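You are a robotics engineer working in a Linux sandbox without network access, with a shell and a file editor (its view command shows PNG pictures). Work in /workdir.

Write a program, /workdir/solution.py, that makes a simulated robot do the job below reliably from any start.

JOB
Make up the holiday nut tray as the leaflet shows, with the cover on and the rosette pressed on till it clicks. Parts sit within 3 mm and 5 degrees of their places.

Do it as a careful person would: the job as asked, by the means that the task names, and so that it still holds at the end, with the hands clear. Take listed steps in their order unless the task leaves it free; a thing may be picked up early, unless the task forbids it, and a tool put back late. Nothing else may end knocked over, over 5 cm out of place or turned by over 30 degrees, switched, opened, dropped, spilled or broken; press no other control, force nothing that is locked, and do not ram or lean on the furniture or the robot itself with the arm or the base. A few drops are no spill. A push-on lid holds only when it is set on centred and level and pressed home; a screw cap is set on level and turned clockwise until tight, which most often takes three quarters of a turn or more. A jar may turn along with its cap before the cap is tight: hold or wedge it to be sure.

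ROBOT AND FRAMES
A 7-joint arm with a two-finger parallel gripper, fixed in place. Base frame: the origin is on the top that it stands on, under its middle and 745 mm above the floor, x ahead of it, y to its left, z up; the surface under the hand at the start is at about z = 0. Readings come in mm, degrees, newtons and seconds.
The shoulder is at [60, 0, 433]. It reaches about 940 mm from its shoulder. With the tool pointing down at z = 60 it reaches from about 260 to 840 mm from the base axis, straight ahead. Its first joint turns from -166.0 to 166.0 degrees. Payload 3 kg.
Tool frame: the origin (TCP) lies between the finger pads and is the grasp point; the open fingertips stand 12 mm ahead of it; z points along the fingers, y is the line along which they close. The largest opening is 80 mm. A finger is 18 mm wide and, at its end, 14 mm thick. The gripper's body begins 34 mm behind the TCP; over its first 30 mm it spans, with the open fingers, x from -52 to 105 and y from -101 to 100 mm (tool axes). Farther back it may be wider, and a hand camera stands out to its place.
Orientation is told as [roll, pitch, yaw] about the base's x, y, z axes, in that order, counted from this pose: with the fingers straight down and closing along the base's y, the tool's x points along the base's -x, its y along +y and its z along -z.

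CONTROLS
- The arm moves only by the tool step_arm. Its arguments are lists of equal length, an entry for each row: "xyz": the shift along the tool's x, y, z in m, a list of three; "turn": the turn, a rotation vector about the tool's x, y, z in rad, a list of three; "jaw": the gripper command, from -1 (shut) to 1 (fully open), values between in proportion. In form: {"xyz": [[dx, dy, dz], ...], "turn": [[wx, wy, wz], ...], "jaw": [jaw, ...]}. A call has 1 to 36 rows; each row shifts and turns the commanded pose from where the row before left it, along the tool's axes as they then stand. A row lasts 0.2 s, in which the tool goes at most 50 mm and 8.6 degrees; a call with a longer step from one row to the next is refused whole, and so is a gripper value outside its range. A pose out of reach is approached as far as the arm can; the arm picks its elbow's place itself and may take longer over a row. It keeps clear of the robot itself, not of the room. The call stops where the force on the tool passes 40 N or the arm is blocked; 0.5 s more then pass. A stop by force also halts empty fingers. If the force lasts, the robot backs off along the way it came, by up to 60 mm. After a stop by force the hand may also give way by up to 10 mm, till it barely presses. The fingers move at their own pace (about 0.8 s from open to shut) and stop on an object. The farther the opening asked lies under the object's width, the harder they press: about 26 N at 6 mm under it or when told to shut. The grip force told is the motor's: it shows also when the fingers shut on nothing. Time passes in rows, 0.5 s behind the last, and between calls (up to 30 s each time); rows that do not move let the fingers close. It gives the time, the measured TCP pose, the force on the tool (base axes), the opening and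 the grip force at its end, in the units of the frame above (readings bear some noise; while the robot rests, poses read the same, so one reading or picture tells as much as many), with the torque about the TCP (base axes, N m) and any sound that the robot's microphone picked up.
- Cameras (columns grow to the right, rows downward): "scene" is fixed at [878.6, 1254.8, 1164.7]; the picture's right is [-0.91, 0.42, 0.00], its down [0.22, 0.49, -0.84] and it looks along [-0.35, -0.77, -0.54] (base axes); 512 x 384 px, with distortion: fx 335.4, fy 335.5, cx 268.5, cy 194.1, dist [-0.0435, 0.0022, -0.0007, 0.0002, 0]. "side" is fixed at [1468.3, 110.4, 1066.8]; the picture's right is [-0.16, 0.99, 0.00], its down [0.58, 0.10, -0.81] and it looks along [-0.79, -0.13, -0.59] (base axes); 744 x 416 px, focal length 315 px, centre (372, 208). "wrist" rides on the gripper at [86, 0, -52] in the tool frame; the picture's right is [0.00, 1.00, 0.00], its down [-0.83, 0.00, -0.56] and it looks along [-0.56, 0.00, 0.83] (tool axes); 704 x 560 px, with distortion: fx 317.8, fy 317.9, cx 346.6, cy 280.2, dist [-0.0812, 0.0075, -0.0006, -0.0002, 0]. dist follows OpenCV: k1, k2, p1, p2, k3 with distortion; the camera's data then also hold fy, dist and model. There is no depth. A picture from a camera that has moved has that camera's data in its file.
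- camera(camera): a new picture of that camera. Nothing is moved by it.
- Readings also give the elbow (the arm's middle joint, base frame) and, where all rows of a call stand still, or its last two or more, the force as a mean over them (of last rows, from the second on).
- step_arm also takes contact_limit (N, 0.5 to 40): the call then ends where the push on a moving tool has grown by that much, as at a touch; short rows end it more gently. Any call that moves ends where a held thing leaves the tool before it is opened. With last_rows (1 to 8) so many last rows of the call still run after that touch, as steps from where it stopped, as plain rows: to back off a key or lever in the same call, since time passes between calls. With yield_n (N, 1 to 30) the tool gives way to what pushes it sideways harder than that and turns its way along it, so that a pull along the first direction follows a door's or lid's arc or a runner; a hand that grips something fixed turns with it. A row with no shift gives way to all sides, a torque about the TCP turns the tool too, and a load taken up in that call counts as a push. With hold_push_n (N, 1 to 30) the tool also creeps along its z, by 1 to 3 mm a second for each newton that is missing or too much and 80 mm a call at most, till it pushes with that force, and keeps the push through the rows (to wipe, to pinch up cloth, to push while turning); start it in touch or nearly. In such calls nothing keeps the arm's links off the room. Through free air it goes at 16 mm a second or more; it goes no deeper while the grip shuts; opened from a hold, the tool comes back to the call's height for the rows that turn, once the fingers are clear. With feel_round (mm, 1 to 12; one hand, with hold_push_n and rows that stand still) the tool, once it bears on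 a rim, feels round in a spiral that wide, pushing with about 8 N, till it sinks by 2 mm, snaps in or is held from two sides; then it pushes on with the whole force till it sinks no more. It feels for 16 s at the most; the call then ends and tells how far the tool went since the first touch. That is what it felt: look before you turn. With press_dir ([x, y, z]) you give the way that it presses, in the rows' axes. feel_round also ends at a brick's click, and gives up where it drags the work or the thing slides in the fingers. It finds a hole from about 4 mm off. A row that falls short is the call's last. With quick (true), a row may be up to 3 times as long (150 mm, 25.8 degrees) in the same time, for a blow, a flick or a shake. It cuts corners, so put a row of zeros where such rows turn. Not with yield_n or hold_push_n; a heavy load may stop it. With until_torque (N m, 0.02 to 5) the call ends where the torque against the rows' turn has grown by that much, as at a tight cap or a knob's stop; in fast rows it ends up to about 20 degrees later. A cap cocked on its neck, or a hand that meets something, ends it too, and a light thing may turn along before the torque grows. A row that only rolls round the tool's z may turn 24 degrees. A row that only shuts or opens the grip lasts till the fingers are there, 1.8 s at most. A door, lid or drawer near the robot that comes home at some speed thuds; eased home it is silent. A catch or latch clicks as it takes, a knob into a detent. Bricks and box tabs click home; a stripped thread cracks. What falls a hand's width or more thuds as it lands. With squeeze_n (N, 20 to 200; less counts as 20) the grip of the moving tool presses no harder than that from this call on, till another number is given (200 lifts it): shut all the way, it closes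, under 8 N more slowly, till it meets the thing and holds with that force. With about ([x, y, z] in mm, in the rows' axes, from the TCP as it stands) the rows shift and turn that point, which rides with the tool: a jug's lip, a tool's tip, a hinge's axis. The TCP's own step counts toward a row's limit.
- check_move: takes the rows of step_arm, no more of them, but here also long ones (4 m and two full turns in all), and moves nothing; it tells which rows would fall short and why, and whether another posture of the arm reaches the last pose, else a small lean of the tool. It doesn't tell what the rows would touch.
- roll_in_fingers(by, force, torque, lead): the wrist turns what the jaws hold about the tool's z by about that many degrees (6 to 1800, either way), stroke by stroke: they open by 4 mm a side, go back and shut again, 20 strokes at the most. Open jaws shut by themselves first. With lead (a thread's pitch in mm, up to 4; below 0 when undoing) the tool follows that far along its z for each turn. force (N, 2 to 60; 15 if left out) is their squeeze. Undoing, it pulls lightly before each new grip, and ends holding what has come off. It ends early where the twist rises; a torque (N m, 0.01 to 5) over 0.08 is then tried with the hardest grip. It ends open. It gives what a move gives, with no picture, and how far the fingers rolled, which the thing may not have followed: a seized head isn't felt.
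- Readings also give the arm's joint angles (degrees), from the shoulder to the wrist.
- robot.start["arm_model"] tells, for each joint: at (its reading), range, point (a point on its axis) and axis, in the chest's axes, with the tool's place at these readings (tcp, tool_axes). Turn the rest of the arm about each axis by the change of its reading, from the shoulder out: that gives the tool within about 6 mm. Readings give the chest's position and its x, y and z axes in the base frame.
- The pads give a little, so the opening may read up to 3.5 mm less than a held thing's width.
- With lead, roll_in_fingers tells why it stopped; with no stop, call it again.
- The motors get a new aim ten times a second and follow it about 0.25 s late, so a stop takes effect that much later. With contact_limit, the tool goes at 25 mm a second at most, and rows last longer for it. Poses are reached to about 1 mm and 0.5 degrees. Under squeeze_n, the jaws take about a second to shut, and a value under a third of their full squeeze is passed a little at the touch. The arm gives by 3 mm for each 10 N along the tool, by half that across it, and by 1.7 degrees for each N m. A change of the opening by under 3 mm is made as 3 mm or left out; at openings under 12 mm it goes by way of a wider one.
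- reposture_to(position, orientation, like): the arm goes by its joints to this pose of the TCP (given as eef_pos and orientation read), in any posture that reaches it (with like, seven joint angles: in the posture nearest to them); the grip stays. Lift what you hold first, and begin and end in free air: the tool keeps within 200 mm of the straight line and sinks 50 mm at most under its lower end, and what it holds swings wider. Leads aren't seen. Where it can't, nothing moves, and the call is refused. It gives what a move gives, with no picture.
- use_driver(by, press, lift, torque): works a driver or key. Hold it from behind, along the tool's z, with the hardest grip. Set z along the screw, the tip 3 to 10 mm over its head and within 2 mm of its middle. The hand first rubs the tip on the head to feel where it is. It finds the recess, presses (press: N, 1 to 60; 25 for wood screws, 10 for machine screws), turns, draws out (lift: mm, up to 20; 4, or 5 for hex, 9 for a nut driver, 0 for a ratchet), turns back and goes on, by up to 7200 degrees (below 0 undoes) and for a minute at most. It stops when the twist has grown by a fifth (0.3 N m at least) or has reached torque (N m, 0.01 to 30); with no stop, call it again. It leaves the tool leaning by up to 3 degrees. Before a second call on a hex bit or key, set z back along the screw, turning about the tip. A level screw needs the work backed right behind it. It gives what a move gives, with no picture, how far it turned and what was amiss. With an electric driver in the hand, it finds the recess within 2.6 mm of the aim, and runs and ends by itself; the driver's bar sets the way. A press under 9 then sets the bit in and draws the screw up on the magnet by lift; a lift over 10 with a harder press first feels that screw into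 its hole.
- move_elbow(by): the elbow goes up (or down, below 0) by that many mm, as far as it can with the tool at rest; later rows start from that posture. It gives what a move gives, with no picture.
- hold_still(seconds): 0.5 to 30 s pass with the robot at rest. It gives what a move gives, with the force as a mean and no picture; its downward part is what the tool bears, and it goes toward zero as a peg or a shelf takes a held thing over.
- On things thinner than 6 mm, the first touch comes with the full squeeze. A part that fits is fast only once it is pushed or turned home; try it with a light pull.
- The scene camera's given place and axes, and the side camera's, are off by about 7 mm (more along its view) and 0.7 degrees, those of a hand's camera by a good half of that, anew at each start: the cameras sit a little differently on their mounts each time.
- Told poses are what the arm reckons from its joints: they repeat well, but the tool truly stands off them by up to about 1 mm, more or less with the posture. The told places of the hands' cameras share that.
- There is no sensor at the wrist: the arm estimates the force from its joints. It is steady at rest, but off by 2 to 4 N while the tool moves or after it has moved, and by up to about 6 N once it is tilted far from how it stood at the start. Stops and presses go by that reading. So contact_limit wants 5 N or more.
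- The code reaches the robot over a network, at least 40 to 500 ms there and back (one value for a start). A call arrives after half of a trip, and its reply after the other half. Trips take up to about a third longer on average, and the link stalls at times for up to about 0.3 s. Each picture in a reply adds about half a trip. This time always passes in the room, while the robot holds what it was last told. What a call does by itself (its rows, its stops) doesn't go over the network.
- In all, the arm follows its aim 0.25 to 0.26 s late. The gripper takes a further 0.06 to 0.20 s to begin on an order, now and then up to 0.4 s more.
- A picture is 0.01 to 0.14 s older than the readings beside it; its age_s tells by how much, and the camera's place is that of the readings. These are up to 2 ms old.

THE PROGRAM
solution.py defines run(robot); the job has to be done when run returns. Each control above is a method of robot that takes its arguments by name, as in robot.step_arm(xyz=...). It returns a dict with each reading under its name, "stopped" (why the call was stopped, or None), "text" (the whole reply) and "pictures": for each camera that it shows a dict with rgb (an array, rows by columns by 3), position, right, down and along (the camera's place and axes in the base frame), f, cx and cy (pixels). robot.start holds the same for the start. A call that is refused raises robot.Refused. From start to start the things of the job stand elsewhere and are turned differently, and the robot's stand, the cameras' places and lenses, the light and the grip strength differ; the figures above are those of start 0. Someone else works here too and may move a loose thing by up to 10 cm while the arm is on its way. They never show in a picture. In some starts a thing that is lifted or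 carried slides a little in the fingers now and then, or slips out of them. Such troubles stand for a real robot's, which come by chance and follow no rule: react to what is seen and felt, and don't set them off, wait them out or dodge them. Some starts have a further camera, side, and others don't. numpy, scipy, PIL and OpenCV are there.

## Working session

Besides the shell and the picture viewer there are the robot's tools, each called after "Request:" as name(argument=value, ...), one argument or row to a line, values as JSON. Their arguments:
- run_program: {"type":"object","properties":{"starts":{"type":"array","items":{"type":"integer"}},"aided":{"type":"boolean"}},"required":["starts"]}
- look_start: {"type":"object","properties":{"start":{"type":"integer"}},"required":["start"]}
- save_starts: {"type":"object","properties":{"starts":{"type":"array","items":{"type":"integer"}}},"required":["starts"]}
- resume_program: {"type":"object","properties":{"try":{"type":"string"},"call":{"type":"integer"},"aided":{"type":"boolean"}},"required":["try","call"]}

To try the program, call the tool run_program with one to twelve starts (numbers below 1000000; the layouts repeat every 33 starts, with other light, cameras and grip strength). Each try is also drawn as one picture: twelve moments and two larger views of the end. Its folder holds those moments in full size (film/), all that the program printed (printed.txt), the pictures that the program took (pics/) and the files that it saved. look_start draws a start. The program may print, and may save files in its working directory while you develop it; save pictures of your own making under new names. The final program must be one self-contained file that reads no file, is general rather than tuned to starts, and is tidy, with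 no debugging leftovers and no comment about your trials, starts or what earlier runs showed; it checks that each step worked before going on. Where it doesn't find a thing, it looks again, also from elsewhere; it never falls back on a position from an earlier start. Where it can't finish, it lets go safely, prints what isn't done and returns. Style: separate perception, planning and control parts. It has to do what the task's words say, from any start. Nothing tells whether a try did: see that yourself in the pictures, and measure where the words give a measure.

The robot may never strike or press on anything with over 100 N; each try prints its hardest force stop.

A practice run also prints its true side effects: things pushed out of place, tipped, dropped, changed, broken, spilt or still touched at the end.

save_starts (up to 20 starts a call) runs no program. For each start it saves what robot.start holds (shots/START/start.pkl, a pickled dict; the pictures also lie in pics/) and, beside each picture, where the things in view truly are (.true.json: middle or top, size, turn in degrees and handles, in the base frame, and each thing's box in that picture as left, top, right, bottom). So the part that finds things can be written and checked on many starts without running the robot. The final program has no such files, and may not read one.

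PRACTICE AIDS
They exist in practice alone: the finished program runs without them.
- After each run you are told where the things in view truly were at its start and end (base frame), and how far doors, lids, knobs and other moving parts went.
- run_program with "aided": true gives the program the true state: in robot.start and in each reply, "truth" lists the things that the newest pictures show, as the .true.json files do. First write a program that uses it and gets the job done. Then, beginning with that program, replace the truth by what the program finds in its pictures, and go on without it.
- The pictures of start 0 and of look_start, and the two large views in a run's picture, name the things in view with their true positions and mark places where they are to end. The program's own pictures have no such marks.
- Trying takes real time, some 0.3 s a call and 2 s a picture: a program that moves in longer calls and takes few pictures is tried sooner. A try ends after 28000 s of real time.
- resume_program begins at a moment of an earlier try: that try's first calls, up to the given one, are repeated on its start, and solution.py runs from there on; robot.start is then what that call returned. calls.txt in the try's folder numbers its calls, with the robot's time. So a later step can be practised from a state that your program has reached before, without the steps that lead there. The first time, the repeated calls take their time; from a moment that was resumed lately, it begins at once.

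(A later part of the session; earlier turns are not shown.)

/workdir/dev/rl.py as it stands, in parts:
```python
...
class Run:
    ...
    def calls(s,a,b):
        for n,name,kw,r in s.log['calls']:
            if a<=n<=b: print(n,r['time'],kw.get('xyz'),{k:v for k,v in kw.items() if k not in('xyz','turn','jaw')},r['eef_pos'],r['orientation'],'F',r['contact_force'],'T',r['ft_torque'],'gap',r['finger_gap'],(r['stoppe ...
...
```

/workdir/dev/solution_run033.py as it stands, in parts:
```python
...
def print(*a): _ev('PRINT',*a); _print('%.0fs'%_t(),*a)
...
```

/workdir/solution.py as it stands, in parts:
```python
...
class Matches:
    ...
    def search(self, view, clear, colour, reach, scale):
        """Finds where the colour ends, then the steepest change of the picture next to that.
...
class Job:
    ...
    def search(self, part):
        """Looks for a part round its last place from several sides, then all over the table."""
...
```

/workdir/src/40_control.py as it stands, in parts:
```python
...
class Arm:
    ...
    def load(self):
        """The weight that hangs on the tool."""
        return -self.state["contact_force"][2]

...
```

Request:
run_program(
  starts=[113,118,134,139,146,157],
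  aided=true,
)

```text
start 113: the program ran to its end; ended at 759 s after 442 calls; force stops 0; side effects: none; picture: runs/038_start113/film.png
truly, at the start (base frame, mm): marble tray middle [234.0, -185.0, 18.0], turned -136.0 degrees; long divider middle [393.0, -54.0, 19.0], turned -45.0 degrees; short divider middle [169.0, -327.0, 19.0], turned -45.0 degrees; long divider middle [366.0, -81.0, 19.0], turned -45.0 degrees; short divider middle [142.0, -354.0, 19.0], turned -45.0 degrees; hazelnut cup middle [489.0, 55.0, 27.0], turned -133.0 degrees; chickpea cup middle [329.0, 196.0, 19.0], turned -35.0 degrees; pistachio cup middle [503.0, -64.0, 27.0], turned -135.0 degrees; raisin cup middle [383.0, 68.0, 27.0], turned -7.0 degrees; turkish delight cup middle [656.0, 20.0, 27.0], turned 78.0 degrees; raisin cup middle [559.0, -8.0, 27.0], turned -135.0 degrees; pistachio cup middle [594.0, 98.0, 27.0], turned 90.0 degrees; chickpea cup middle [443.0, -4.0, 27.0], turned -135.0 degrees; hazelnut cup middle [474.0, 183.0, 27.0], turned -62.0 degrees; tray cover middle [11.0, -436.0, 42.0], turned -135.0 degrees; rosette middle [36.0, -231.0, 19.0], turned 84.0 degrees
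truly, at the end (base frame, mm): marble tray middle [260.0, -211.0, 18.0], turned -137.0 degrees; long divider middle [280.0, -232.0, 25.0], turned -137.0 degrees; short divider middle [237.0, -234.0, 25.0], turned -47.0 degrees; long divider middle [240.0, -191.0, 25.0], turned -137.0 degrees; short divider middle [284.0, -189.0, 25.0], turned -47.0 degrees; hazelnut cup middle [174.0, -214.0, 33.0], turned 160.0 degrees; chickpea cup middle [299.0, -253.0, 33.0], turned -118.0 degrees; pistachio cup middle [252.0, -297.0, 33.0], turned 178.0 degrees; raisin cup middle [214.0, -255.0, 33.0], turned -64.0 degrees; turkish delight cup middle [259.0, -211.0, 33.0], turned -6.0 degrees; raisin cup middle [307.0, -168.0, 33.0], turned -172.0 degrees; pistachio cup middle [268.0, -126.0, 33.0], turned 53.0 degrees; chickpea cup middle [220.0, -169.0, 33.0], turned -163.0 degrees; hazelnut cup middle [345.0, -208.0, 33.0], turned -133.0 degrees; tray cover middle [259.0, -211.0, 48.0], turned -137.0 degrees; rosette middle [259.0, -211.0, 85.0], turned 138.0 degrees
151s Setback: the long divider slipped out of the fingers.
382s Setback: the fingers did not close on the blue cup.
759s The tray is made up.
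JUDGE OK worst 1.2 
calls 441 pics 69 cpu 135

start 118: the program ran to its end; ended at 844 s after 482 calls; force stops 0; side effects: none; picture: runs/038_start118/film.png
truly, at the start (base frame, mm): marble tray middle [253.0, -174.0, 18.0], turned -134.0 degrees; long divider middle [393.0, -54.0, 19.0], turned -45.0 degrees; short divider middle [169.0, -327.0, 19.0], turned -45.0 degrees; long divider middle [366.0, -81.0, 19.0], turned -45.0 degrees; short divider middle [142.0, -354.0, 19.0], turned -45.0 degrees; hazelnut cup middle [499.0, 52.0, 27.0], turned -135.0 degrees; chickpea cup middle [460.0, 193.0, 27.0], turned 151.0 degrees; pistachio cup middle [489.0, -81.0, 27.0], turned 121.0 degrees; raisin cup middle [359.0, 45.0, 27.0], turned -61.0 degrees; turkish delight cup middle [634.0, 60.0, 27.0], turned -148.0 degrees; raisin cup middle [569.0, 26.0, 27.0], turned -62.0 degrees; pistachio cup middle [536.0, 143.0, 27.0], turned 96.0 degrees; chickpea cup middle [445.0, 11.0, 27.0], turned 132.0 degrees; hazelnut cup middle [345.0, 200.0, 19.0], turned 91.0 degrees; tray cover middle [11.0, -436.0, 42.0], turned -135.0 degrees; rosette middle [2.0, -236.0, 14.0], turned 45.0 degrees
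truly, at the end (base frame, mm): marble tray middle [270.0, -191.0, 18.0], turned -134.0 degrees; long divider middle [291.0, -210.0, 25.0], turned -134.0 degrees; short divider middle [248.0, -214.0, 25.0], turned -44.0 degrees; long divider middle [249.0, -171.0, 25.0], turned -134.0 degrees; short divider middle [293.0, -168.0, 25.0], turned -44.0 degrees; hazelnut cup middle [185.0, -196.0, 33.0], turned 141.0 degrees; chickpea cup middle [311.0, -231.0, 33.0], turned 87.0 degrees; pistachio cup middle [266.0, -277.0, 33.0], turned 77.0 degrees; raisin cup middle [226.0, -237.0, 33.0], turned -126.0 degrees; turkish delight cup middle [270.0, -191.0, 33.0], turned 158.0 degrees; raisin cup middle [315.0, -144.0, 33.0], turned -96.0 degrees; pistachio cup middle [273.0, -105.0, 33.0], turned 72.0 degrees; chickpea cup middle [229.0, -150.0, 33.0], turned 108.0 degrees; hazelnut cup middle [355.0, -185.0, 33.0], turned 13.0 degrees; tray cover middle [271.0, -191.0, 48.0], turned -134.0 degrees; rosette middle [271.0, -191.0, 85.0], turned 19.0 degrees
308s Setback: the red cup slipped out of the fingers.
844s The tray is made up.
JUDGE OK worst 1.5 
calls 481 pics 72 cpu 150

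start 134: the program ran to its end; ended at 1465 s after 953 calls; force stops 0; side effects: nt cup4 on the floor; picture: runs/038_start134/film.png
truly, at the start (base frame, mm): marble tray middle [297.0, -57.0, 18.0], turned -168.0 degrees; long divider middle [316.0, 140.0, 19.0], turned 0.0 degrees; short divider middle [351.0, -212.0, 19.0], turned 0.0 degrees; long divider middle [316.0, 102.0, 19.0], turned 0.0 degrees; short divider middle [351.0, -250.0, 19.0], turned 0.0 degrees; hazelnut cup middle [316.0, 290.0, 27.0], turned -90.0 degrees; chickpea cup middle [218.0, 293.0, 27.0], turned -153.0 degrees; pistachio cup middle [401.0, 210.0, 27.0], turned -90.0 degrees; raisin cup middle [231.0, 210.0, 27.0], turned -90.0 degrees; turkish delight cup middle [467.0, 398.0, 24.0], turned -111.0 degrees; raisin cup middle [435.0, 310.0, 27.0], turned -170.0 degrees; pistachio cup middle [316.0, 370.0, 27.0], turned -90.0 degrees; chickpea cup middle [316.0, 210.0, 27.0], turned -90.0 degrees; hazelnut cup middle [88.0, 246.0, 19.0], turned -109.0 degrees; tray cover middle [316.0, -400.0, 42.0], turned -90.0 degrees; rosette middle [185.0, -243.0, 19.0], turned 156.0 degrees
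truly, at the end (base frame, mm): marble tray middle [322.0, -54.0, 18.0], turned -168.0 degrees; long divider middle [329.0, -82.0, 25.0], turned 12.0 degrees; short divider middle [291.0, -61.0, 25.0], turned 102.0 degrees; long divider middle [316.0, -26.0, 25.0], turned -168.0 degrees; short divider middle [354.0, -48.0, 25.0], turned 102.0 degrees; hazelnut cup middle [397.0, -96.0, 33.0], turned -158.0 degrees; chickpea cup middle [335.0, -110.0, 33.0], turned 119.0 degrees; pistachio cup middle [372.0, 270.0, 27.0], turned -90.0 degrees; raisin cup middle [231.0, 211.0, 27.0], turned -90.0 degrees; turkish delight cup middle [1314.0, 458.0, -722.0], turned -69.0 degrees; raisin cup middle [385.0, -41.0, 33.0], turned 174.0 degrees; pistachio cup middle [272.0, -124.0, 33.0], turned -178.0 degrees; chickpea cup middle [316.0, 211.0, 27.0], turned -90.0 degrees; hazelnut cup middle [88.0, 246.0, 19.0], turned -109.0 degrees; tray cover middle [316.0, -400.0, 42.0], turned -90.0 degrees; rosette middle [185.0, -243.0, 19.0], turned 156.0 degrees
412s Setback: the fingers did not close on the green cup.
535s Setback: the purple cup slipped out of the fingers.
599s Setback: the purple cup was not found.
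671s Setback: the purple cup was not found.
744s Setback: the purple cup was not found.
809s Setback: the purple cup was not found.
882s Setback: the purple cup was not found.
946s Setback: the purple cup was not found.
1023s Setback: the purple cup was not found.
1095s Setback: the purple cup was not found.
1171s Setback: the purple cup was not found.
1236s Setback: the purple cup was not found.
1309s Setback: the purple cup was not found.
1374s Setback: the purple cup was not found.
1449s Setback: the purple cup was not found.
1462s Stopping: the purple cup could not be put in its place.
1464s Not done: purple cup, white cup, green cup, blue cup, red cup, cover, rosette.
JUDGE BAD worst 1347.7 purple cup 1347.7, white cup 128.3, green cup 171.7, blue cup 114.5, red cup 171.7, cover 346.1, rosette 242.6
calls 952 pics 244 cpu 234

start 139: the program ran to its end; ended at 785 s after 423 calls; force stops 0; side effects: none; picture: runs/038_start139/film.png
truly, at the start (base frame, mm): marble tray middle [325.0, -62.0, 18.0], turned -2.0 degrees; long divider middle [316.0, 140.0, 19.0], turned 0.0 degrees; short divider middle [351.0, -212.0, 19.0], turned 0.0 degrees; long divider middle [316.0, 102.0, 19.0], turned 0.0 degrees; short divider middle [351.0, -250.0, 19.0], turned 0.0 degrees; hazelnut cup middle [262.0, 289.0, 27.0], turned 134.0 degrees; chickpea cup middle [234.0, 360.0, 27.0], turned -2.0 degrees; pistachio cup middle [401.0, 210.0, 27.0], turned -90.0 degrees; raisin cup middle [231.0, 210.0, 27.0], turned -90.0 degrees; turkish delight cup middle [467.0, 380.0, 24.0], turned 80.0 degrees; raisin cup middle [460.0, 278.0, 25.0], turned -81.0 degrees; pistachio cup middle [332.0, 403.0, 27.0], turned -29.0 degrees; chickpea cup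 middle [316.0, 210.0, 27.0], turned -90.0 degrees; hazelnut cup middle [103.0, 317.0, 19.0], turned -94.0 degrees; tray cover middle [316.0, -400.0, 42.0], turned -90.0 degrees; rosette middle [210.0, -231.0, 19.0], turned -90.0 degrees
truly, at the end (base frame, mm): marble tray middle [340.0, -63.0, 18.0], turned -2.0 degrees; long divider middle [341.0, -34.0, 25.0], turned -2.0 degrees; short divider middle [372.0, -64.0, 25.0], turned 88.0 degrees; long divider middle [338.0, -91.0, 25.0], turned 178.0 degrees; short divider middle [307.0, -61.0, 25.0], turned 88.0 degrees; hazelnut cup middle [402.0, -122.0, 33.0], turned 62.0 degrees; chickpea cup middle [339.0, -119.0, 33.0], turned -104.0 degrees; pistachio cup middle [405.0, -8.0, 33.0], turned -123.0 degrees; raisin cup middle [276.0, -60.0, 33.0], turned -162.0 degrees; turkish delight cup middle [339.0, -64.0, 33.0], turned 28.0 degrees; raisin cup middle [403.0, -65.0, 33.0], turned -123.0 degrees; pistachio cup middle [272.0, -116.0, 33.0], turned -111.0 degrees; chickpea cup middle [342.0, -6.0, 33.0], turned -138.0 degrees; hazelnut cup middle [278.0, -4.0, 33.0], turned -176.0 degrees; tray cover middle [339.0, -62.0, 48.0], turned -2.0 degrees; rosette middle [339.0, -62.0, 85.0], turned -41.0 degrees
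785s The tray is made up.
JUDGE OK worst 2.7 green cup 2.7
calls 422 pics 65 cpu 130

start 146: the program ran to its end; ended at 878 s after 461 calls; force stops 1, the hardest at 80 N; side effects: none; picture: runs/038_start146/film.png
truly, at the start (base frame, mm): marble tray middle [234.0, -185.0, 18.0], turned -136.0 degrees; long divider middle [393.0, -54.0, 19.0], turned -45.0 degrees; short divider middle [169.0, -327.0, 19.0], turned -45.0 degrees; long divider middle [366.0, -81.0, 19.0], turned -45.0 degrees; short divider middle [142.0, -354.0, 19.0], turned -45.0 degrees; hazelnut cup middle [489.0, 55.0, 27.0], turned -133.0 degrees; chickpea cup middle [329.0, 196.0, 19.0], turned -35.0 degrees; pistachio cup middle [503.0, -64.0, 27.0], turned -135.0 degrees; raisin cup middle [383.0, 68.0, 27.0], turned -7.0 degrees; turkish delight cup middle [656.0, 20.0, 27.0], turned 78.0 degrees; raisin cup middle [559.0, -8.0, 27.0], turned -135.0 degrees; pistachio cup middle [594.0, 98.0, 27.0], turned 90.0 degrees; chickpea cup middle [443.0, -4.0, 27.0], turned -135.0 degrees; hazelnut cup middle [474.0, 183.0, 27.0], turned -62.0 degrees; tray cover middle [11.0, -436.0, 42.0], turned -135.0 degrees; parts board middle [467.0, 21.0, 8.0], turned -135.0 degrees
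truly, at the end (base frame, mm): marble tray middle [261.0, -212.0, 18.0], turned -137.0 degrees; long divider middle [281.0, -233.0, 25.0], turned -137.0 degrees; short divider middle [238.0, -235.0, 25.0], turned -47.0 degrees; long divider middle [241.0, -191.0, 25.0], turned -137.0 degrees; short divider middle [284.0, -191.0, 25.0], turned -47.0 degrees; hazelnut cup middle [346.0, -210.0, 33.0], turned -180.0 degrees; chickpea cup middle [221.0, -170.0, 33.0], turned -122.0 degrees; pistachio cup middle [268.0, -128.0, 33.0], turned -162.0 degrees; raisin cup middle [214.0, -256.0, 33.0], turned -64.0 degrees; turkish delight cup middle [262.0, -212.0, 33.0], turned 31.0 degrees; raisin cup middle [307.0, -169.0, 33.0], turned -170.0 degrees; pistachio cup middle [253.0, -297.0, 33.0], turned 23.0 degrees; chickpea cup middle [301.0, -253.0, 33.0], turned 177.0 degrees; hazelnut cup middle [175.0, -214.0, 33.0], turned -158.0 degrees; tray cover middle [260.0, -212.0, 48.0], turned -137.0 degrees; rosette middle [260.0, -212.0, 85.0], turned 136.0 degrees
716s Setback: the red cup slipped out of the fingers.
878s The tray is made up.
JUDGE OK worst 1.6 
calls 460 pics 71 cpu 137

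start 157: the program ran to its end; ended at 769 s after 464 calls; force stops 0; side effects: none; picture: runs/038_start157/film.png
truly, at the start (base frame, mm): marble tray middle [286.0, 41.0, 18.0], turned -94.0 degrees; long divider middle [316.0, 240.0, 19.0], turned 0.0 degrees; short divider middle [351.0, -112.0, 19.0], turned 0.0 degrees; long divider middle [316.0, 202.0, 19.0], turned 0.0 degrees; short divider middle [351.0, -150.0, 19.0], turned 0.0 degrees; hazelnut cup middle [433.0, 411.0, 27.0], turned 52.0 degrees; chickpea cup middle [102.0, 413.0, 19.0], turned -144.0 degrees; pistachio cup middle [401.0, 310.0, 27.0], turned -90.0 degrees; raisin cup middle [164.0, 306.0, 23.0], turned -50.0 degrees; turkish delight cup middle [464.0, 494.0, 24.0], turned -138.0 degrees; raisin cup middle [331.0, 318.0, 27.0], turned 5.0 degrees; pistachio cup middle [304.0, 494.0, 27.0], turned -159.0 degrees; chickpea cup middle [255.0, 314.0, 27.0], turned -145.0 degrees; hazelnut cup middle [228.0, 463.0, 27.0], turned 74.0 degrees; tray cover middle [377.0, -301.0, 42.0], turned 177.0 degrees; rosette middle [210.0, -131.0, 19.0], turned -90.0 degrees
truly, at the end (base frame, mm): marble tray middle [353.0, 47.0, 18.0], turned -94.0 degrees; long divider middle [382.0, 45.0, 25.0], turned 86.0 degrees; short divider middle [352.0, 15.0, 25.0], turned -4.0 degrees; long divider middle [325.0, 49.0, 25.0], turned 86.0 degrees; short divider middle [356.0, 79.0, 25.0], turned -4.0 degrees; hazelnut cup middle [416.0, 106.0, 33.0], turned -11.0 degrees; chickpea cup middle [296.0, 51.0, 33.0], turned -171.0 degrees; pistachio cup middle [301.0, 114.0, 33.0], turned -115.0 degrees; raisin cup middle [350.0, -17.0, 33.0], turned -123.0 degrees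; turkish delight cup middle [353.0, 46.0, 33.0], turned 176.0 degrees; raisin cup middle [359.0, 111.0, 33.0], turned -28.0 degrees; pistachio cup middle [406.0, -21.0, 33.0], turned 147.0 degrees; chickpea cup middle [410.0, 43.0, 33.0], turned -170.0 degrees; hazelnut cup middle [291.0, -13.0, 33.0], turned -1.0 degrees; tray cover middle [354.0, 47.0, 48.0], turned -94.0 degrees; rosette middle [354.0, 47.0, 85.0], turned -44.0 degrees
522s Setback: the green cup slipped out of the fingers.
682s Setback: the cover slipped out of the fingers.
769s The tray is made up.
JUDGE OK worst 1.9 
calls 463 pics 73 cpu 139
```

```bash
cd /workdir; ./sum 038 170 | grep -v "start134" | awk '/^== 038_start139/{f=1} /^== 038_start113/{f=1} {print}' | grep -v -E "recognise purple|POSTURE" | head -90
```

```text
== 038_start113 layout 14  758.7 #
    149.5 #86 stop stopped in row 6: the held thing left the tool heard None [353.7,-67.6,73.4] F [-0.9,-0.4,-1] gap 0.0
    167.0 #96 recognise long divider True 3 [364.3,-78.3,19.4] err[0.3,-0.3,0.4] tilt 0.1/0 dyaw 0.1
    262.4 #146 SITS short divider 3.8 q0.92 [0.92] shown0.78 [-0.1,0,2.7,-0,0.7,-0] err[-0.7,-0.2,2.4] tilt 0.7/0 dyaw 0.4
    328.4 #178 fit green cup q0.00 [0,0] shown0.00 moved [-0,-0,0.9,0.3,-0.1,-0] err[0.3,-0.6,0] tilt 0.0/0
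    412.8 #220 hand blue cup q0.83 [0.86,0.8] slid [0.2,-0.4,-5.5,-0.2,0,0] doubt [0.3,0.2,0.2,0.5,0.2,0] err[0.4,0.3,-0.4] tilt 0.6/0 gap 44.4
    432.9 #232 fit blue cup q0.00 [0,0] shown0.98 moved [0,-0,-0.1,-0,-0,0] err[35.9,49.2,0] tilt 0.0/0
    432.9 #232 recognise blue cup True 1 [407.7,-53.2,27.8] err[0.7,-0.2,0.8] tilt 0.4/0
    471.1 #253 fit blue cup q0.00 [0,0] shown0.00 moved [-0,0,-0.8,0.4,0.1,0] err[0.7,-0.4,0] tilt 0.0/0
    522.6 #283 hand purple cup q0.65 [0.6,0.7] slid [0.4,0.5,-5.6,0,-0.1,0] doubt [0.3,0.2,0.4,0.5,0.2,0] err[0.9,-0.9,-1.1] tilt 0.2/0 gap 44.4
    568.8 #314 SITS white cup 2.0 q0.95 [0.95,0.95] shown1.00 [1.2,1.9,0.2,0.3,-0.2,0] err[0.6,-0.8,0.2] tilt 0.4/0
    584.5 #323 NUDGE True
== 038_start118 layout 19  843.5 #
    96.6 #57 fit long divider q0.49 [0.96,0,0.5] shown1.00 moved [1.2,0.2,0.4,0.3,-0.1,0] err[-1,2.5,0] tilt 0.0/0 dyaw 0.0
    141.0 #81 fit long divider q0.61 [0.97,0.67,0.2] shown1.00 moved [-0.7,-0.1,0.3,0.2,0.2,-0] err[-0.4,0.4,0] tilt 0.0/0 dyaw 0.1
    181.3 #100 SITS long divider 0.1 q0.95 [0.95] shown0.86 [-0,-0,-2.6,0,0.1,-0] err[0.6,1.1,-3.2] tilt 0.1/0 dyaw -0.0
    224.6 #124 SITS short divider 2.7 q0.96 [0.96] shown0.78 [-0.1,0,1.8,-0,0.5,-0] err[-0.7,1.2,1.4] tilt 0.5/0 dyaw -0.0
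    304.1 #162 stop stopped in row 14: the held thing left the tool heard None [384.9,-122.7,97.6] F [-0.6,2,-0.4] gap 20.7
    320.6 #172 recognise red cup True 3 [402.3,-69.1,26.9] err[-0.7,0.9,-0.1] tilt 0.7/0
    482.2 #260 SITS white cup 2.2 q0.95 [0.94,0.95] shown1.00 [-0.5,2.2,0.3,0.1,0.1,-0] err[-0.1,0.5,-0.1] tilt 0.1/0
    499.4 #270 NUDGE True
    552.0 #303 NUDGE True
    588.7 #327 SITS white cup 1.9 q0.95 [0.95,0.95] shown1.00 [1.8,0.7,0.2,-0,0.1,0] err[-0.7,1,0.1] tilt 0.1/0
    604.5 #336 NUDGE True
    714.7 #408 stop stopped in row 13: the arm was blocked (arm near the robot's body) heard None [226.1,-228.8,154.1] F [0.7,1.1,-0.7] gap 55.7
    771.8 #441 ASIDE tilt29->6 rosette cost71 [242,-104,24,72,24,0] -> [497,17,29,-17,48,0] 66
    777.1 #445 ASIDE tilt29->5 rosette cost58 [242,-104,24,72,24,0] -> [497,17,27,-17,48,0] 66
    343.7 #182 NUDGE True
    465.3 #243 fit green cup q0.00 [0,0] shown0.68 moved [-0,-0,-0,-0,0,-0] err[29.1,-59.8,0] tilt 0.0/0
    465.3 #243 recognise green cup True 1 [372.8,269.5,27.6] err[0.8,-0.5,0.6] tilt 0.4/0
    493.6 #260 SITS white cup 2.5 q0.95 [0.95,0.95] shown1.00 [-2.6,-0.7,0.2,-0.1,0.3,0] err[0.1,0.1,0.2] tilt 0.4/0
    509.6 #269 NUDGE True
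    532.0 #284 stop stopped in row 10: the held thing left the tool heard None [448.4,169.5,125.9] F [1.9,-0.6,0.3] gap 17.9
    535.9 #287 stop None heard thud,thud [446,176.4,231.2] F [0.4,0.7,0.2] gap 0.0
== 038_start139 layout 7  784.6 #
    206.9 #107 fit rosette q0.00 [0] shown0.00 moved [0,-0,0.6,1.1,0.8,0] err[0.5,0.2,0] tilt 0.0/0
    250.5 #128 SITS short divider 0.6 q0.96 [0.96] shown0.75 [0.1,0.1,-4.8,-0,-0.4,-0] err[0.2,-0.3,-5.2] tilt 0.4/0 dyaw -0.2
    261.7 #135 fit rosette q0.00 [0] shown0.00 moved [0,-0,0.6,1.1,0.8,0] err[0.5,0.2,0] tilt 0.0/0
    387.2 #196 SITS blue cup 1.9 q0.91 [0.86,0.95] shown1.00 [2,-0.5,0.3,0,-0.2,0] err[-0.4,-0.7,0.2] tilt 0.2/0
    404.9 #206 NUDGE True
    561.0 #293 SITS white cup 1.9 q0.95 [0.95,0.95] shown1.00 [1.5,-1.6,0.3,-0.3,-0.3,0] err[0.6,0.1,-0] tilt 0.4/0
    578.1 #302 NUDGE True
    741.8 #396 SITS cover 2.7 q0.91 [0.94,0.88] shown1.00 [-0.5,1.9,-0.5,0.6,-0.2,-0.2] err[-0.4,1.7,-1.8] tilt 0.6/0 dyaw -0.4
== 038_start146 layout 14  877.9 #
    354.5 #173 SITS red cup 1.8 q0.86 [0.86,0.86] shown1.00 [-1.8,-0.7,0.2,-0.1,0.3,-0] err[0.7,-0.2,0.3] tilt 0.3/0
    371.8 #182 NUDGE True
    503.3 #250 SITS white cup 1.7 q0.95 [0.94,0.95] shown1.00 [-1,1.6,0.3,0.5,0.2,-0] err[0.9,-0,0.3] tilt 0.5/0
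    521.4 #259 NUDGE True
    599.5 #304 SITS white cup 2.5 q0.95 [0.94,0.95] shown1.00 [-1.3,2.2,0.2,0.1,-0.1,0] err[0.6,-0.1,0.3] tilt 0.2/0
    616.7 #313 NUDGE True
    713.8 #368 stop stopped in row 6: the held thing left the tool heard None [474.8,182.7,103.8] F [-1.2,1.2,-1.3] gap 27.4
    733.6 #378 recognise red cup True 3 [474.2,183.1,26.8] err[0.2,0.1,-0.2] tilt 0.7/0
    870.9 #457 stop stopped in row 2: the force on the tool passed its limit at 80 N (the readings are from af heard None [260,-211.9,108.5] F [-1.7,0,8.2] gap 0.0
== 038_start157 layout 25  768.6 #
    89.8 #53 fit tray q0.05 [0.05] shown0.62 moved [-0.3,-1.6,0.2,-0,0,-0.6] err[-26.4,-6.3,0.1] tilt 0.0/0 dyaw -0.6
    89.8 #53 recognise tray True 1 [354.7,46.5,18.3] err[1.7,-0.5,0.3] tilt 0.0/0 dyaw 0.0
    132.1 #76 SITS long divider 2.5 q0.93 [0.93] shown0.85 [-0.1,-0,1.6,0,0.5,0] err[0.4,-0.4,1.2] tilt 0.5/0 dyaw 0.1
    177.7 #104 fit rosette q0.00 [0] shown0.00 moved [0,0,0.6,-0,0.7,-0] err[0.7,-0.4,0] tilt 0.0/0
    219.9 #127 fit rosette q0.00 [0] shown0.00 moved [0,0,0.6,-0,0.7,-0] err[0.7,-0.4,0] tilt 0.0/0
    484.7 #278 SITS white cup 1.7 q0.95 [0.94,0.95] shown1.00 [0.3,1.9,0.4,0.3,-0.2,0] err[0.9,-0.5,0.2] tilt 0.4/0
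    502.1 #288 NUDGE True
    520.6 #301 stop stopped in row 6: the held thing left the tool heard None [400.9,310,99.6] F [-1.2,-1.3,-2.3] gap 34.3
    538.2 #311 recognise green cup True 3 [409.1,303.6,27.5] err[0.1,-0.4,0.5] tilt 0.3/0
    656.0 #383 NUDGE True
    665.7 #392 SITS purple cup 1.7 q0.73 [0.92,0.55] shown1.91 [1.4,-1.1,0.8,-0.3,-0,-0] err[-0.4,-0.7,0.2] tilt 0.3/0
    680.3 #404 stop stopped in row 3: the held thing left the tool heard None [388.7,-295.3,170.2] F [-1.3,-1.3,-1.4] gap 0.9
    695.3 #414 recognise cover True 3 [379.6,-298.6,41.3] err[0.6,-0.6,-0.7] tilt 0.2/0 dyaw -0.1
    730.7 #435 SITS cover 1.7 q0.92 [0.97,0.87] shown0.93 [0.4,-0.5,-1.5,-0.3,0.4,0.1] err[0.4,0.4,-2] tilt 0.5/0 dyaw 0.2
```

```bash
cd /workdir; W=210 ./ev 038_start134 505 560 | head -40; echo; grep -n "passed its" runs/038_start146/events.txt | cut -c1-220
```

```text
 509.6 #269 NUDGE True
 511.2 #272 fit tray q0.94 [0.94] shown0.55 moved [-0.1,0.1,0.3,0,0,0] err[0.4,0.1,0.2] tilt 0.0/0 dyaw 0.3
 511.2 #272 SITS white cup 0.1 q0.95 [0.95,0.95] shown1.00 [-0.2,0,0.2,-0.2,0.4,0] err[0,0.7,0.5] tilt 0.5/0
 511.2 #273 plan purple cup cost27 [572,44,40,65,-5,15] -> [268,-12,51,64,0,0] 72
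 518.5 #276 fit purple cup q0.77 [0.92,0.62] shown1.00 moved [0.2,1.3,1.1,0.6,-0.9,0] err[-0.4,0,-0.7] tilt 14.6/15
 518.5 #277 plan purple cup cost27 [572,44,41,65,-5,14] -> [268,-12,51,64,0,0] 72
 532.0 #284 stop row 10: the held thing left the tool [448.4,169.5,125.9] F [1.9,-0.6,0.3] gap 17.9
 535.1 #284 PRINT Setback: the purple cup slipped out of the fingers.
 535.9 #287 stop None heard thud,thud [446,176.4,231.2] F [0.4,0.7,0.2] gap 0.0
 548.5 #294 recognise purple cup False 3 [443.1,172.4,27] err[-870.9,-285.6,749] tilt 0.0/81
 558.9 #300 recognise purple cup False 5 [443.1,172.4,27] err[-870.9,-285.6,749] tilt 0.0/81

161: 870.9 #457 stop stopped in row 2: the force on the tool passed its limit at 80 N (the readings are from af heard None [260.0, -211.9, 108.5] F [-1.7, 0.0, 8.2] gap 0.0
```

```bash
cd /workdir/dev; python3 - <<'E'
from rl import *
r=Run('038_start134'); r.calls(277,290)
print()
r=Run('038_start146'); r.calls(440,461)
E
cd ..; W=260 ./ev 038_start146 835 880
```

```text
278 523.7 4 {} [479.2, 398.2, 70.7] [13.9, -5.1, 109.1] F [0.0, -0.1, 2.0] T [0.0, -0.05, 0.01] gap 72.0  
279 527.1 14 {'contact_limit': 7} [471.1, 397.5, 39.7] [13.9, -5.1, 109.1] F [1.2, 0.2, 2.1] T [-0.06, 0.09, -0.04] gap 72.0  
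280 528.9 1 {'squeeze_n': 20} [471.2, 397.5, 39.7] [13.9, -5.1, 109.1] F [1.4, 0.3, 2.2] T [-0.04, 0.1, -0.03] gap 44.9  
281 530.0 2 {} [471.8, 397.6, 47.2] [13.9, -5.1, 109.1] F [0.4, 0.6, -0.1] T [-0.08, 0.04, -0.15] gap 44.9  
282 532.0 7 {} [471.4, 398.0, 102.7] [13.9, -5.1, 109.1] F [0.6, 0.0, -0.5] T [0.08, 0.06, -0.21] gap 44.9  
284 535.1 21 {} [448.4, 169.5, 125.9] [8.6, -3.5, 88.4] F [1.9, -0.6, 0.3] T [0.09, 0.38, -0.12] gap 17.9 stopped in row 10: the held thing left the tool; the command 
285 535.9 1 {} [448.0, 169.6, 129.4] [8.6, -3.5, 88.4] F [1.6, -0.2, 0.2] T [0.03, 0.29, -0.12] gap 0.0  
287 540.5 19 {} [446.0, 176.4, 231.2] [-0.1, 11.8, -155.9] F [0.4, 0.7, 0.2] T [-0.07, 0.07, -0.13] gap 0.0  thud, thud
290 544.5 15 {} [447.1, 169.8, 230.8] [-0.1, 12.1, 114.3] F [0.1, -0.7, 1.7] T [0.15, 0.12, -0.14] gap 0.0  

440 842.6 2 {} [36.9, -232.0, 30.1] [0.0, -10.1, 70.1] F [-2.1, 0.3, 0.2] T [-0.07, -0.2, 0.06] gap 39.9  
441 844.6 6 {} [37.0, -232.0, 77.6] [0.0, -10.1, 70.2] F [0.3, -0.2, -0.1] T [-0.15, 0.02, 0.15] gap 39.9  
443 848.1 12 {} [260.9, -213.2, 110.8] [0.2, -9.7, 123.6] F [-2.8, 0.5, 0.2] T [-0.27, -0.23, 0.04] gap 39.7  
445 850.1 3 {'contact_limit': 8} [260.0, -212.3, 100.0] [-0.9, -9.8, 123.7] F [-1.1, -0.7, 0.7] T [0.02, 0.08, 0.41] gap 39.7  
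446 852.0 11 {'contact_limit': 6} [260.5, -212.1, 96.6] [-0.9, -9.8, 123.8] F [-1.6, -1.0, 1.6] T [0.05, -0.13, 0.27] gap 39.6 stopped in row 6: the force on the tool changed by as much a 
447 856.1 10 {'hold_push_n': 29.0, 'press_dir': [0.17020949916603256, 0.015478114543054554, 0.9852863311565021], 'feel_round': 5} [261.9, -211.7, 90.1] [-1.6, -9.8, 123.9] F [-1.7, -0.4, 2.8] T [0.06, -0.08, 0.07] gap 39.6 stopped in row 10: it sank and bears again, or is held from  
448 857.5 1 {} [261.9, -211.7, 88.9] [-1.6, -9.8, 123.9] F [-1.1, 0.8, 0.2] T [0.01, -0.22, 0.08] gap 57.6  
449 859.5 6 {} [265.4, -219.3, 138.7] [-1.6, -9.8, 123.9] F [-2.2, 0.6, -1.1] T [-0.09, -0.1, -0.13] gap 57.6  
451 861.1 3 {} [261.3, -216.8, 167.3] [0.1, -12.0, 124.1] F [-3.0, 0.3, -0.5] T [0.0, -0.29, 0.1] gap 57.6  
454 863.6 5 {} [259.1, -211.8, 133.1] [-0.1, -0.2, 124.0] F [-0.5, 0.5, 0.1] T [-0.08, 0.06, 0.07] gap 8.4  
455 868.2 21 {'contact_limit': 6} [259.8, -211.6, 108.5] [-0.1, -0.2, 124.0] F [-2.0, 1.6, 1.0] T [-0.11, -0.16, 0.13] gap 0.0 stopped in row 19: the force on the tool changed by as much  snap
456 870.9 10 {'hold_push_n': 29.0, 'press_dir': [0.0034906514152237317, 0.0017453177327606355, 0.9999923845803571]} [259.8, -211.7, 108.4] [-0.1, -0.1, 124.0] F [-6.3, 5.6, 28.3] T [-0.07, -0.08, 0.13] gap 0.0  
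457 872.0 3 {} [260.0, -211.9, 108.5] [-0.1, -0.1, 124.0] F [-1.7, 0.0, 8.2] T [-0.38, -0.1, 0.08] gap 0.0 stopped in row 2: the force on the tool passed its limit at  
458 873.4 3 {} [259.6, -211.9, 130.0] [-0.2, 0.0, 124.0] F [-0.9, 1.0, -0.2] T [-0.18, -0.2, -0.02] gap 0.0  
459 875.0 1 {} [259.6, -212.0, 129.8] [-0.1, 0.0, 124.0] F [-0.9, 1.1, -0.3] T [-0.18, -0.2, -0.02] gap 79.9  
460 877.9 5 {} [259.5, -212.4, 220.5] [-0.1, 0.0, 124.0] F [-2.1, 1.4, -0.2] T [-0.28, -0.02, 0.05] gap 79.9  
 848.1 #444 hand rosette q0.69 [0.69] slid [0,0.6,0.5,0.9,0,0] doubt [0.8,0.7,0.5,1.8,0.2,0] err[0.1,0.2,-0.3] tilt 1.1/9 gap 39.7
 848.1 #444 fit cover q0.82 [0.9,0.74] shown0.82 moved [0,-1.3,0.7,0,0.3,0] err[-0.5,0,-0.1] tilt 0.0/0 dyaw -0.4
 850.1 #446 stop row 6: contact [260.5,-212.1,96.6] F [-1.6,-1,1.6] gap 39.6
 852.0 #447 stop row 10: it sank and bears again,or is held from two sides [261.9,-211.7,90.1] F [-1.7,-0.4,2.8] gap 39.6
 856.1 #447 PRESS 697.9] joints allow a turn about the tool's z of: [340,-80] the tool went since the first touch: [1.6,0.3,-6.4] chest position: [0.1,0,432.9] chest axes: [[1,0,0],[0,1,0],[0,0,1]] row 10: it sank and bears again,or is held from two sides; the
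 861.1 #452 fit tray q0.71 [0.67,0.75] shown0.91 moved [0,-0.5,-0.1,0,0,-0.1] err[-0.2,-0.1,-0.3] tilt 0.0/0 dyaw 0.4
 861.1 #452 SITS rosette 0.3 q0.93 [0.93] shown0.85 [-0.2,0,0.2,0,0.3,0] err[-0.7,0.4,-0.5] tilt 0.3/0
 863.6 #455 stop row 19: contact heard snap [259.8,-211.6,108.5] F [-2,1.6,1] gap 0.0
 870.9 #456 PRESS finger_force: 26.3 joint angles: [-47.2,18.3,0.4,170.1,-0.1,-8.3,-170.7] elbow: [181,-130,706.9] joints allow a turn about the tool's z of: [360,-190] chest position: [0,0.1,432.9] chest axes: [[1,0,0.0003],[0,1,-0.0002],[-0.0003,0.0002,1]]
 870.9 #457 stop row 2: the force on the tool passed its limit at 80 N (the readings are from af [260,-211.9,108.5] F [-1.7,0,8.2] gap 0.0
 877.9 #460 PRINT The tray is made up.
 877.9 #460 JUDGE OK worst 1.6 
```

```bash
cd /workdir; grep -h -c . /dev/null; for f in runs/*/events.txt; do grep -H "passed its" $f | sed 's/runs\///; s/events.txt//; s/stop stopped in//; s/the force on the tool passed its limit//; s/(the readings.*heard//' | cut -c1-150; done | tail -40
```

```text
0
012_start14/:  97.3 #49  row 6:  at 40 N  None [293.4, -239.5, 34.2] F [-1.3, 1.2, -0.6] gap 16.4
014_start24/: 561.9 #379  row 12:  at 58 N  None [237.7, 61.9, 23.0] F [-1.1, -1.8, 1.0] gap 66.3
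014_start24/: 575.4 #388  row 13:  at 86 N  None [237.9, 63.4, 23.1] F [0.8, -0.4, -1.0] gap 66.2
014_start24/: 671.0 #453  row 13:  at 41 N  None [232.9, 64.3, 21.5] F [-0.9, -1.9, -0.4] gap 66.2
019_start50/: 586.9 #353  row 5:  at 40 N  None [439.6, 50.8, 74.3] F [-2.6, 0.0, -0.1] gap 17.4
019_start52/: 116.0 #72  row 8:  at 40 N  None [297.1, -207.5, 36.6] F [-1.8, 0.1, 0.9] gap 2.2
020_start65/: 243.3 #153  row 1:  at 40 N  None [452.4, -345.6, 51.7] F [2.5, -1.1, 1.5] gap 54.7
025_start51/: 145.7 #84  row 18:  at 40 N  None [416.8, 73.0, 58.2] F [1.9, -1.0, 1.0] gap 2.2
025_start51/: 201.0 #114  row 4:  at 40 N  None [466.5, 80.0, 55.4] F [2.8, 0.0, 0.4] gap 2.2
025_start73/:  86.0 #50  row 16:  at 40 N  None [416.8, -64.0, 34.0] F [-3.7, 1.2, -0.5] gap 16.0
026_start51/: 352.8 #188  row 18:  at 40 N  None [451.4, 34.9, 55.9] F [-0.8, -0.6, 1.1] gap 2.4
026_start73/: 138.0 #82  row 10:  at 40 N  None [329.0, -91.0, 36.2] F [-2.2, -1.4, -0.3] gap 2.3
027_start51/: 196.5 #108  row 4:  at 40 N  None [421.1, 69.7, 46.3] F [0.4, -0.3, 1.0] gap 2.2
027_start51/: 208.2 #113  row 2:  at 52 N  None [417.8, 76.8, 46.1] F [0.8, 1.3, 0.2] gap 2.4
029_start7/:  79.4 #50  row 14:  at 40 N  None [412.8, -67.1, 33.6] F [0.0, 0.6, 0.8] gap 15.8
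030_start48/: 168.8 #80  row 2:  at 40 N  None [499.7, -20.5, 64.9] F [0.5, -0.9, -1.3] gap 1.8
030_start48/: 204.6 #94  row 2:  at 40 N  None [499.1, -20.5, 64.8] F [-3.4, -0.7, -0.6] gap 1.8
030_start48/: 226.1 #102  row 5:  at 40 N  None [454.7, 20.8, 42.8] F [-2.2, 1.3, -1.0] gap 1.8
032_start25/: 345.0 #182  row 15:  at 40 N  None [402.9, 37.6, 33.3] F [0.3, 0.1, -1.0] gap 16.1
034_start25/: 153.3 #83  row 1:  at 46 N  None [339.3, 131.3, 45.8] F [-0.2, 0.6, 0.3] gap 23.9
038_start146/: 870.9 #457  row 2:  at 80 N  None [260.0, -211.9, 108.5] F [-1.7, 0.0, 8.2] gap 0.0
```

```bash
cd /workdir; python3 - <<'E'
import glob,re
for f in sorted(glob.glob('runs/0[1-9]*/events.txt')):
    src=open(f.replace('events.txt','solution.py')).read()
    inj='INJECT' in open(f).read() or not src.rstrip().endswith('#RESUME')
    L=open(f).read().split('\n')
    for i,l in enumerate(L):
        if 'slipped out' in l:
            st=next((x for x in L[max(0,i-2):i][::-1] if 'stop' in x),'')
            m=re.search(r'row (\d+).*?(\[[^]]*\])',st)
            rec=next((x for x in L[i:i+12] if 'recognise' in x and 'True' in x),'none')
            print(f.split('/')[1],'INJ' if inj else 'nat',l.split('the ')[1].split(' slip')[0],m and m.groups(),re.sub(r'.*True','',rec)[:70])
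E
```

```text
011_start6 INJ cover ('14', '[475.4, 11.7, 184.9]')  1 [471.3, 0.9, 69.2] err[0.3, 0.9, -0.8] tilt 0.5/0 dyaw 0.8
011_start6 INJ cover ('4', '[470.9, 1.2, 121.5]')  1 [470.6, 0.2, 69.8] err[-0.4, 0.2, -0.2] tilt 0.1/0 dyaw 0.2
012_start2 INJ red cup ('13', '[415.2, 2.3, 98.1]') none
019_start47 nat blue cup ('7', '[441.2, -3.1, 98.7]')  3 [450.5, -0.9, 27.5] err[-0.5, 0.1, 0.5] tilt 0.4/0
020_start40 nat blue cup ('5', '[315.3, 207.7, 82.8]')  3 [316.5, 209.2, 25.8] err[-1.5, -1.8, -1.2] tilt 1.3/0
020_start65 nat cover ('6', '[153.3, -315.5, 121.3]')  3 [115.6, -300.2, 41.4] err[-0.4, -0.2, -0.6] tilt 0.3/0 dyaw 0.2
022_start38 nat cover ('6', '[225.0, -224.3, 117.0]')  3 [223.3, -225.1, 42.0] err[0.3, -1.1, -0.0] tilt 0.2/0 dyaw -0.3
024_start80 nat white cup ('8', '[350.5, -98.1, 100.6]')  3 [356.4, -53.8, 27.5] err[0.4, -0.8, 0.5] tilt 2.7/0
028_start7 INJ short divider ('4', '[371.2, -68.2, 116.7]')  3 [321.7, -74.5, 25.4] err[0.7, -0.5, 0.4] tilt 1.1/0 dyaw 0.5
029_start25 INJ long divider ('13', '[338.5, 131.4, 85.7]') none
031_start25 INJ long divider ('5', '[307.0, 239.2, 58.2]')  3 [315.6, 239.2, 20.3] err[-0.4, -0.8, 1.3] tilt 0.9/0 dyaw -0.1
031_start25 INJ long divider None  3 [345.7, 135.2, 37.4] err[-0.3, -0.8, -0.6] tilt 79.4/90 dyaw -0.3
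031_start45 INJ long divider None  3 [559.3, 80.9, 38.4] err[0.3, -0.1, 0.4] tilt 86.1/83 dyaw 0.3
031_start45 INJ long divider None  11 [499.0, 68.5, 46.7] err[0.0, -0.5, -0.3] tilt 0.2/0 dyaw 0.4
031_start45 INJ short divider None  3 [406.7, -102.3, 6.3] err[0.7, 0.7, 0.3] tilt 105.3/112 dyaw -0.0
031_start54 INJ long divider None  3 [578.7, 125.8, 34.6] err[0.7, -0.2, 2.6] tilt 103.8/96 dyaw 0.3
032_start25 INJ long divider None  3 [355.3, 135.8, 47.2] err[-0.7, -1.2, 0.2] tilt 0.8/0 dyaw -0.3
032_start25 INJ long divider None  3 [310.0, 77.5, 37.8] err[-0.0, -2.5, -1.2] tilt 11.7/9 dyaw 0.1
032_start25 INJ short divider None  3 [356.7, -134.5, 10.4] err[-0.3, -1.5, 0.4] tilt 100.5/90 dyaw -0.4
032_start54 INJ long divider None  3 [578.2, 125.0, 34.1] err[0.2, -0.0, 2.1] tilt 103.6/96 dyaw 0.3
032_start55 INJ long divider None  3 [550.9, 112.7, 3.4] err[-0.1, -0.3, 1.4] tilt 80.9/90 dyaw -0.4
032_start56 INJ long divider None  3 [575.3, 125.2, 24.6] err[0.3, 0.2, 0.6] tilt 3.0/3 dyaw -0.2
032_start56 INJ long divider None  3 [578.4, 147.6, 19.1] err[0.4, 0.6, 1.1] tilt 83.9/90 dyaw 0.6
032_start59 INJ long divider None  3 [551.4, 58.1, 44.1] err[0.4, 0.1, 0.1] tilt 11.3/11 dyaw -0.2
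032_start59 INJ long divider None  3 [479.5, 52.7, 38.1] err[0.5, 0.7, 0.1] tilt 8.0/8 dyaw 0.1
032_start59 INJ short divider None  11 [377.2, -126.9, 9.5] err[3.2, 3.1, -9.5] tilt 20.4/0 dyaw 0.1
032_start60 INJ long divider None  5 [587.9, 142.1, 15.6] err[-3.1, -2.9, 1.6] tilt 71.1/68 dyaw 4.1
033_start62 nat red cup ('12', '[560.0, 69.3, 98.2]')  3 [581.8, 117.6, 27.5] err[0.8, -0.4, 0.5] tilt 1.7/0
033_start76 nat red cup ('6', '[710.8, 265.0, 91.5]')  3 [702.9, 264.5, 26.8] err[-0.1, 0.5, -0.2] tilt 0.2/0
034_start25 INJ long divider None  3 [347.1, 136.8, 37.4] err[-0.9, -1.2, -0.6] tilt 77.6/90 dyaw 0.2
034_start25 INJ long divider None  3 [327.6, 104.3, 33.2] err[-1.4, -1.7, 0.2] tilt 83.9/87 dyaw -0.0
034_start25 INJ short divider None  3 [354.3, -22.9, 48.8] err[-0.7, 0.1, 1.8] tilt 0.4/0 dyaw 0.0
034_start25 INJ short divider None  3 [346.0, -73.6, 26.6] err[-1.0, -0.6, 1.6] tilt 0.6/0 dyaw 0.0
034_start54 INJ long divider None  3 [578.0, 123.5, 34.6] err[-0.0, -0.5, 1.6] tilt 103.6/96 dyaw 0.5
034_start54 INJ long divider None  3 [498.8, 98.7, 47.5] err[-0.2, -0.3, 0.5] tilt 0.7/0 dyaw 0.1
034_start54 INJ short divider None  3 [439.8, -28.4, 48.1] err[-0.2, -0.4, 1.1] tilt 4.4/0 dyaw -0.4
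034_start54 INJ short divider None  3 [387.6, -103.0, 19.4] err[0.6, -0.0, 0.4] tilt 0.5/0 dyaw -0.1
034_start56 INJ long divider None  3 [577.3, 125.7, 24.9] err[0.3, 0.7, -0.1] tilt 3.2/3 dyaw 0.1
034_start56 INJ long divider None  3 [580.3, 125.0, 18.1] err[0.3, 1.0, 1.1] tilt 98.1/91 dyaw 0.1
034_start56 INJ short divider None  3 [444.1, -55.5, 47.2] err[0.1, -0.5, 0.2] tilt 10.2/0 dyaw -0.5
034_start56 INJ short divider None  3 [432.3, -40.8, 48.8] err[0.3, 1.2, 1.8] tilt 1.4/0 dyaw -0.0
034_start60 INJ long divider None  3 [591.6, 143.6, 13.4] err[-0.4, -0.4, 3.4] tilt 75.9/90 dyaw -0.4
034_start60 INJ long divider None  3 [562.0, 118.4, 8.2] err[0.0, -0.6, 1.2] tilt 121.2/107 dyaw -0.0
038_start113 nat long divider ('6', '[353.7, -67.6, 73.4]')  3 [364.3, -78.3, 19.4] err[0.3, -0.3, 0.4] tilt 0.1/0 dyaw 0.1
038_start118 nat red cup ('14', '[384.9, -122.7, 97.6]')  3 [402.3, -69.1, 26.9] err[-0.7, 0.9, -0.1] tilt 0.7/0
038_start134 nat purple cup ('10', '[448.4, 169.5, 125.9]') none
038_start146 nat red cup ('6', '[474.8, 182.7, 103.8]')  3 [474.2, 183.1, 26.8] err[0.2, 0.1, -0.2] tilt 0.7/0
038_start157 nat green cup ('6', '[400.9, 310.0, 99.6]')  3 [409.1, 303.6, 27.5] err[0.1, -0.4, 0.5] tilt 0.3/0
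038_start157 nat cover ('3', '[388.7, -295.3, 170.2]')  3 [379.6, -298.6, 41.3] err[0.6, -0.6, -0.7] tilt 0.2/0 dyaw -0.1
```

```bash
cd /workdir; tail -9 runs/038_start146/calls.txt; cd dev; python3 - <<'E'
import pickle,glob
for d in sorted(glob.glob('/workdir/runs/0[1-3][0-9]_start*')):
    try: L=pickle.load(open(d+'/log.pkl','rb'))
    except Exception: continue
    C=L['calls']
    for i,(n,name,kw,r) in enumerate(C[:-1]):
        if 'hold_push_n' in kw and kw['hold_push_n']>20:
            nx=C[i+1]; print(d.split('/')[-1],'feel' if 'feel_round' in kw else 'PLAIN',r['contact_force'],r.get('heard'),(r['stopped'] or '')[17:50],'| next',nx[2].get('xyz'),nx[3]['contact_force'],(nx[3]['stopped'] or '')[:40])
E
```

```text
453 861.8 s check_move
454 863.6 s step_arm
455 868.2 s step_arm
456 870.9 s step_arm
457 872.0 s step_arm
458 873.4 s step_arm
459 875.0 s step_arm
460 877.9 s step_arm
461 878.2 s camera
016_start0 feel [-1.2, 0.3, 0.2] snap  it sank and bears again, or is h | next 1 [-1.2, -0.8, -1.4] 
019_start50 feel [-1.7, -0.6, 2.4] snap : it sank and bears again, or is  | next 1 [-2.6, 0.2, 3.4] 
020_start34 feel [-1.0, 0.4, 3.7] snap : it sank and bears again, or is  | next 1 [-0.2, -0.4, 0.1] 
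020_start40 feel [1.6, -0.4, 0.0] snap  it sank and bears again, or is h | next 1 [1.3, -0.1, -0.3] 
020_start64 feel [-1.8, 0.7, 1.3] snap : it sank and bears again, or is  | next 1 [-1.3, 0.9, 0.7] 
020_start65 feel [1.7, 0.1, 0.5] snap  it sank and bears again, or is h | next 1 [1.3, 0.1, 1.3] 
022_start36 feel [1.1, 0.1, 0.4] snap  it sank and bears again, or is h | next 1 [0.3, -0.1, 1.0] 
022_start38 feel [-0.3, -0.3, -0.7] snap : it sank and bears again, or is  | next 1 [-0.7, -0.7, -1.1] 
022_start41 feel [-1.5, -0.7, 4.7] snap  it sank and bears again, or is h | next 1 [-0.9, -0.8, 2.6] 
022_start43 feel [0.1, -0.2, 0.2] snap : it sank and bears again, or is  | next 1 [-0.2, -0.1, 0.4] 
024_start51 feel [-0.8, 0.4, 0.6] snap : it sank and bears again, or is  | next 1 [0.1, -0.3, -0.2] 
024_start68 feel [-0.5, 0.4, -1.5] snap : it sank and bears again, or is  | next 1 [0.9, -1.6, -0.9] 
024_start73 feel [-3.7, 3.4, 24.3] snap : it sank and bears again, or is  | next 1 [-1.0, 1.5, -1.2] 
027_start51 PLAIN [-1.9, 1.2, 28.2] None  | next 6 [0.8, 1.3, 0.2] stopped in row 2: the force on the tool 
027_start6 PLAIN [-8.9, 0.1, 28.3] None  | next 5 [-2.4, 0.3, 0.4] 
027_start6 PLAIN [-6.6, 0.8, 29.2] None  | next 5 [-1.8, 0.1, -0.6] 
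027_start6 PLAIN [-6.3, 0.6, 27.3] None  | next 5 [-2.3, 0.7, -0.1] 
027_start68 PLAIN [2.6, 1.4, 29.7] None  | next 5 [-0.7, -1.4, -2.6] 
027_start68 PLAIN [3.1, 1.1, 28.1] None  | next 5 [0.7, -1.3, 1.6] 
027_start68 PLAIN [2.3, 1.4, 28.7] None  | next 5 [0.8, -0.9, -0.5] 
027_start68 PLAIN [0.4, 1.1, 30.0] None  | next 5 [0.9, -0.1, -2.6] 
027_start68 PLAIN [-1.0, 5.4, 30.0] None  | next 5 [0.7, -1.4, -1.7] 
027_start68 PLAIN [-1.6, 4.6, 28.4] None  | next 5 [1.3, -0.5, -1.5] 
027_start68 PLAIN [0.0, 5.2, 30.1] None  | next 5 [-0.1, -0.8, -0.6] 
027_start68 PLAIN [2.0, 1.6, 27.6] None  | next 6 [0.4, -3.1, -1.8] 
030_start42 feel [1.5, 2.7, 1.2] snap : it sank and bears again, or is  | next 1 [1.3, 1.7, 1.8] 
030_start44 feel [-0.7, -2.3, -1.0] snap : it sank and bears again, or is  | next 1 [-0.9, -1.9, -0.1] 
030_start46 feel [1.1, -1.6, 0.4] snap  it sank and bears again, or is h | next 1 [0.7, -1.5, 0.0] 
030_start53 feel [1.3, 0.4, -0.3] snap : it sank and bears again, or is  | next 1 [1.6, 0.7, 0.3] 
033_start62 feel [-5.9, -1.9, 16.3] snap  it sank and bears again, or is h | next 1 [0.4, 0.3, 0.1] 
038_start139 feel [-0.1, -0.8, -1.0] snap  it sank and bears again, or is h | next 1 [0.9, -1.0, -1.3] 
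038_start146 feel [-1.7, -0.4, 2.8] None : it sank and bears again, or is  | next 1 [-1.1, 0.8, 0.2] 
038_start146 PLAIN [-6.3, 5.6, 28.3] None  | next 3 [-1.7, 0.0, 8.2] stopped in row 2: the force on the tool 
```

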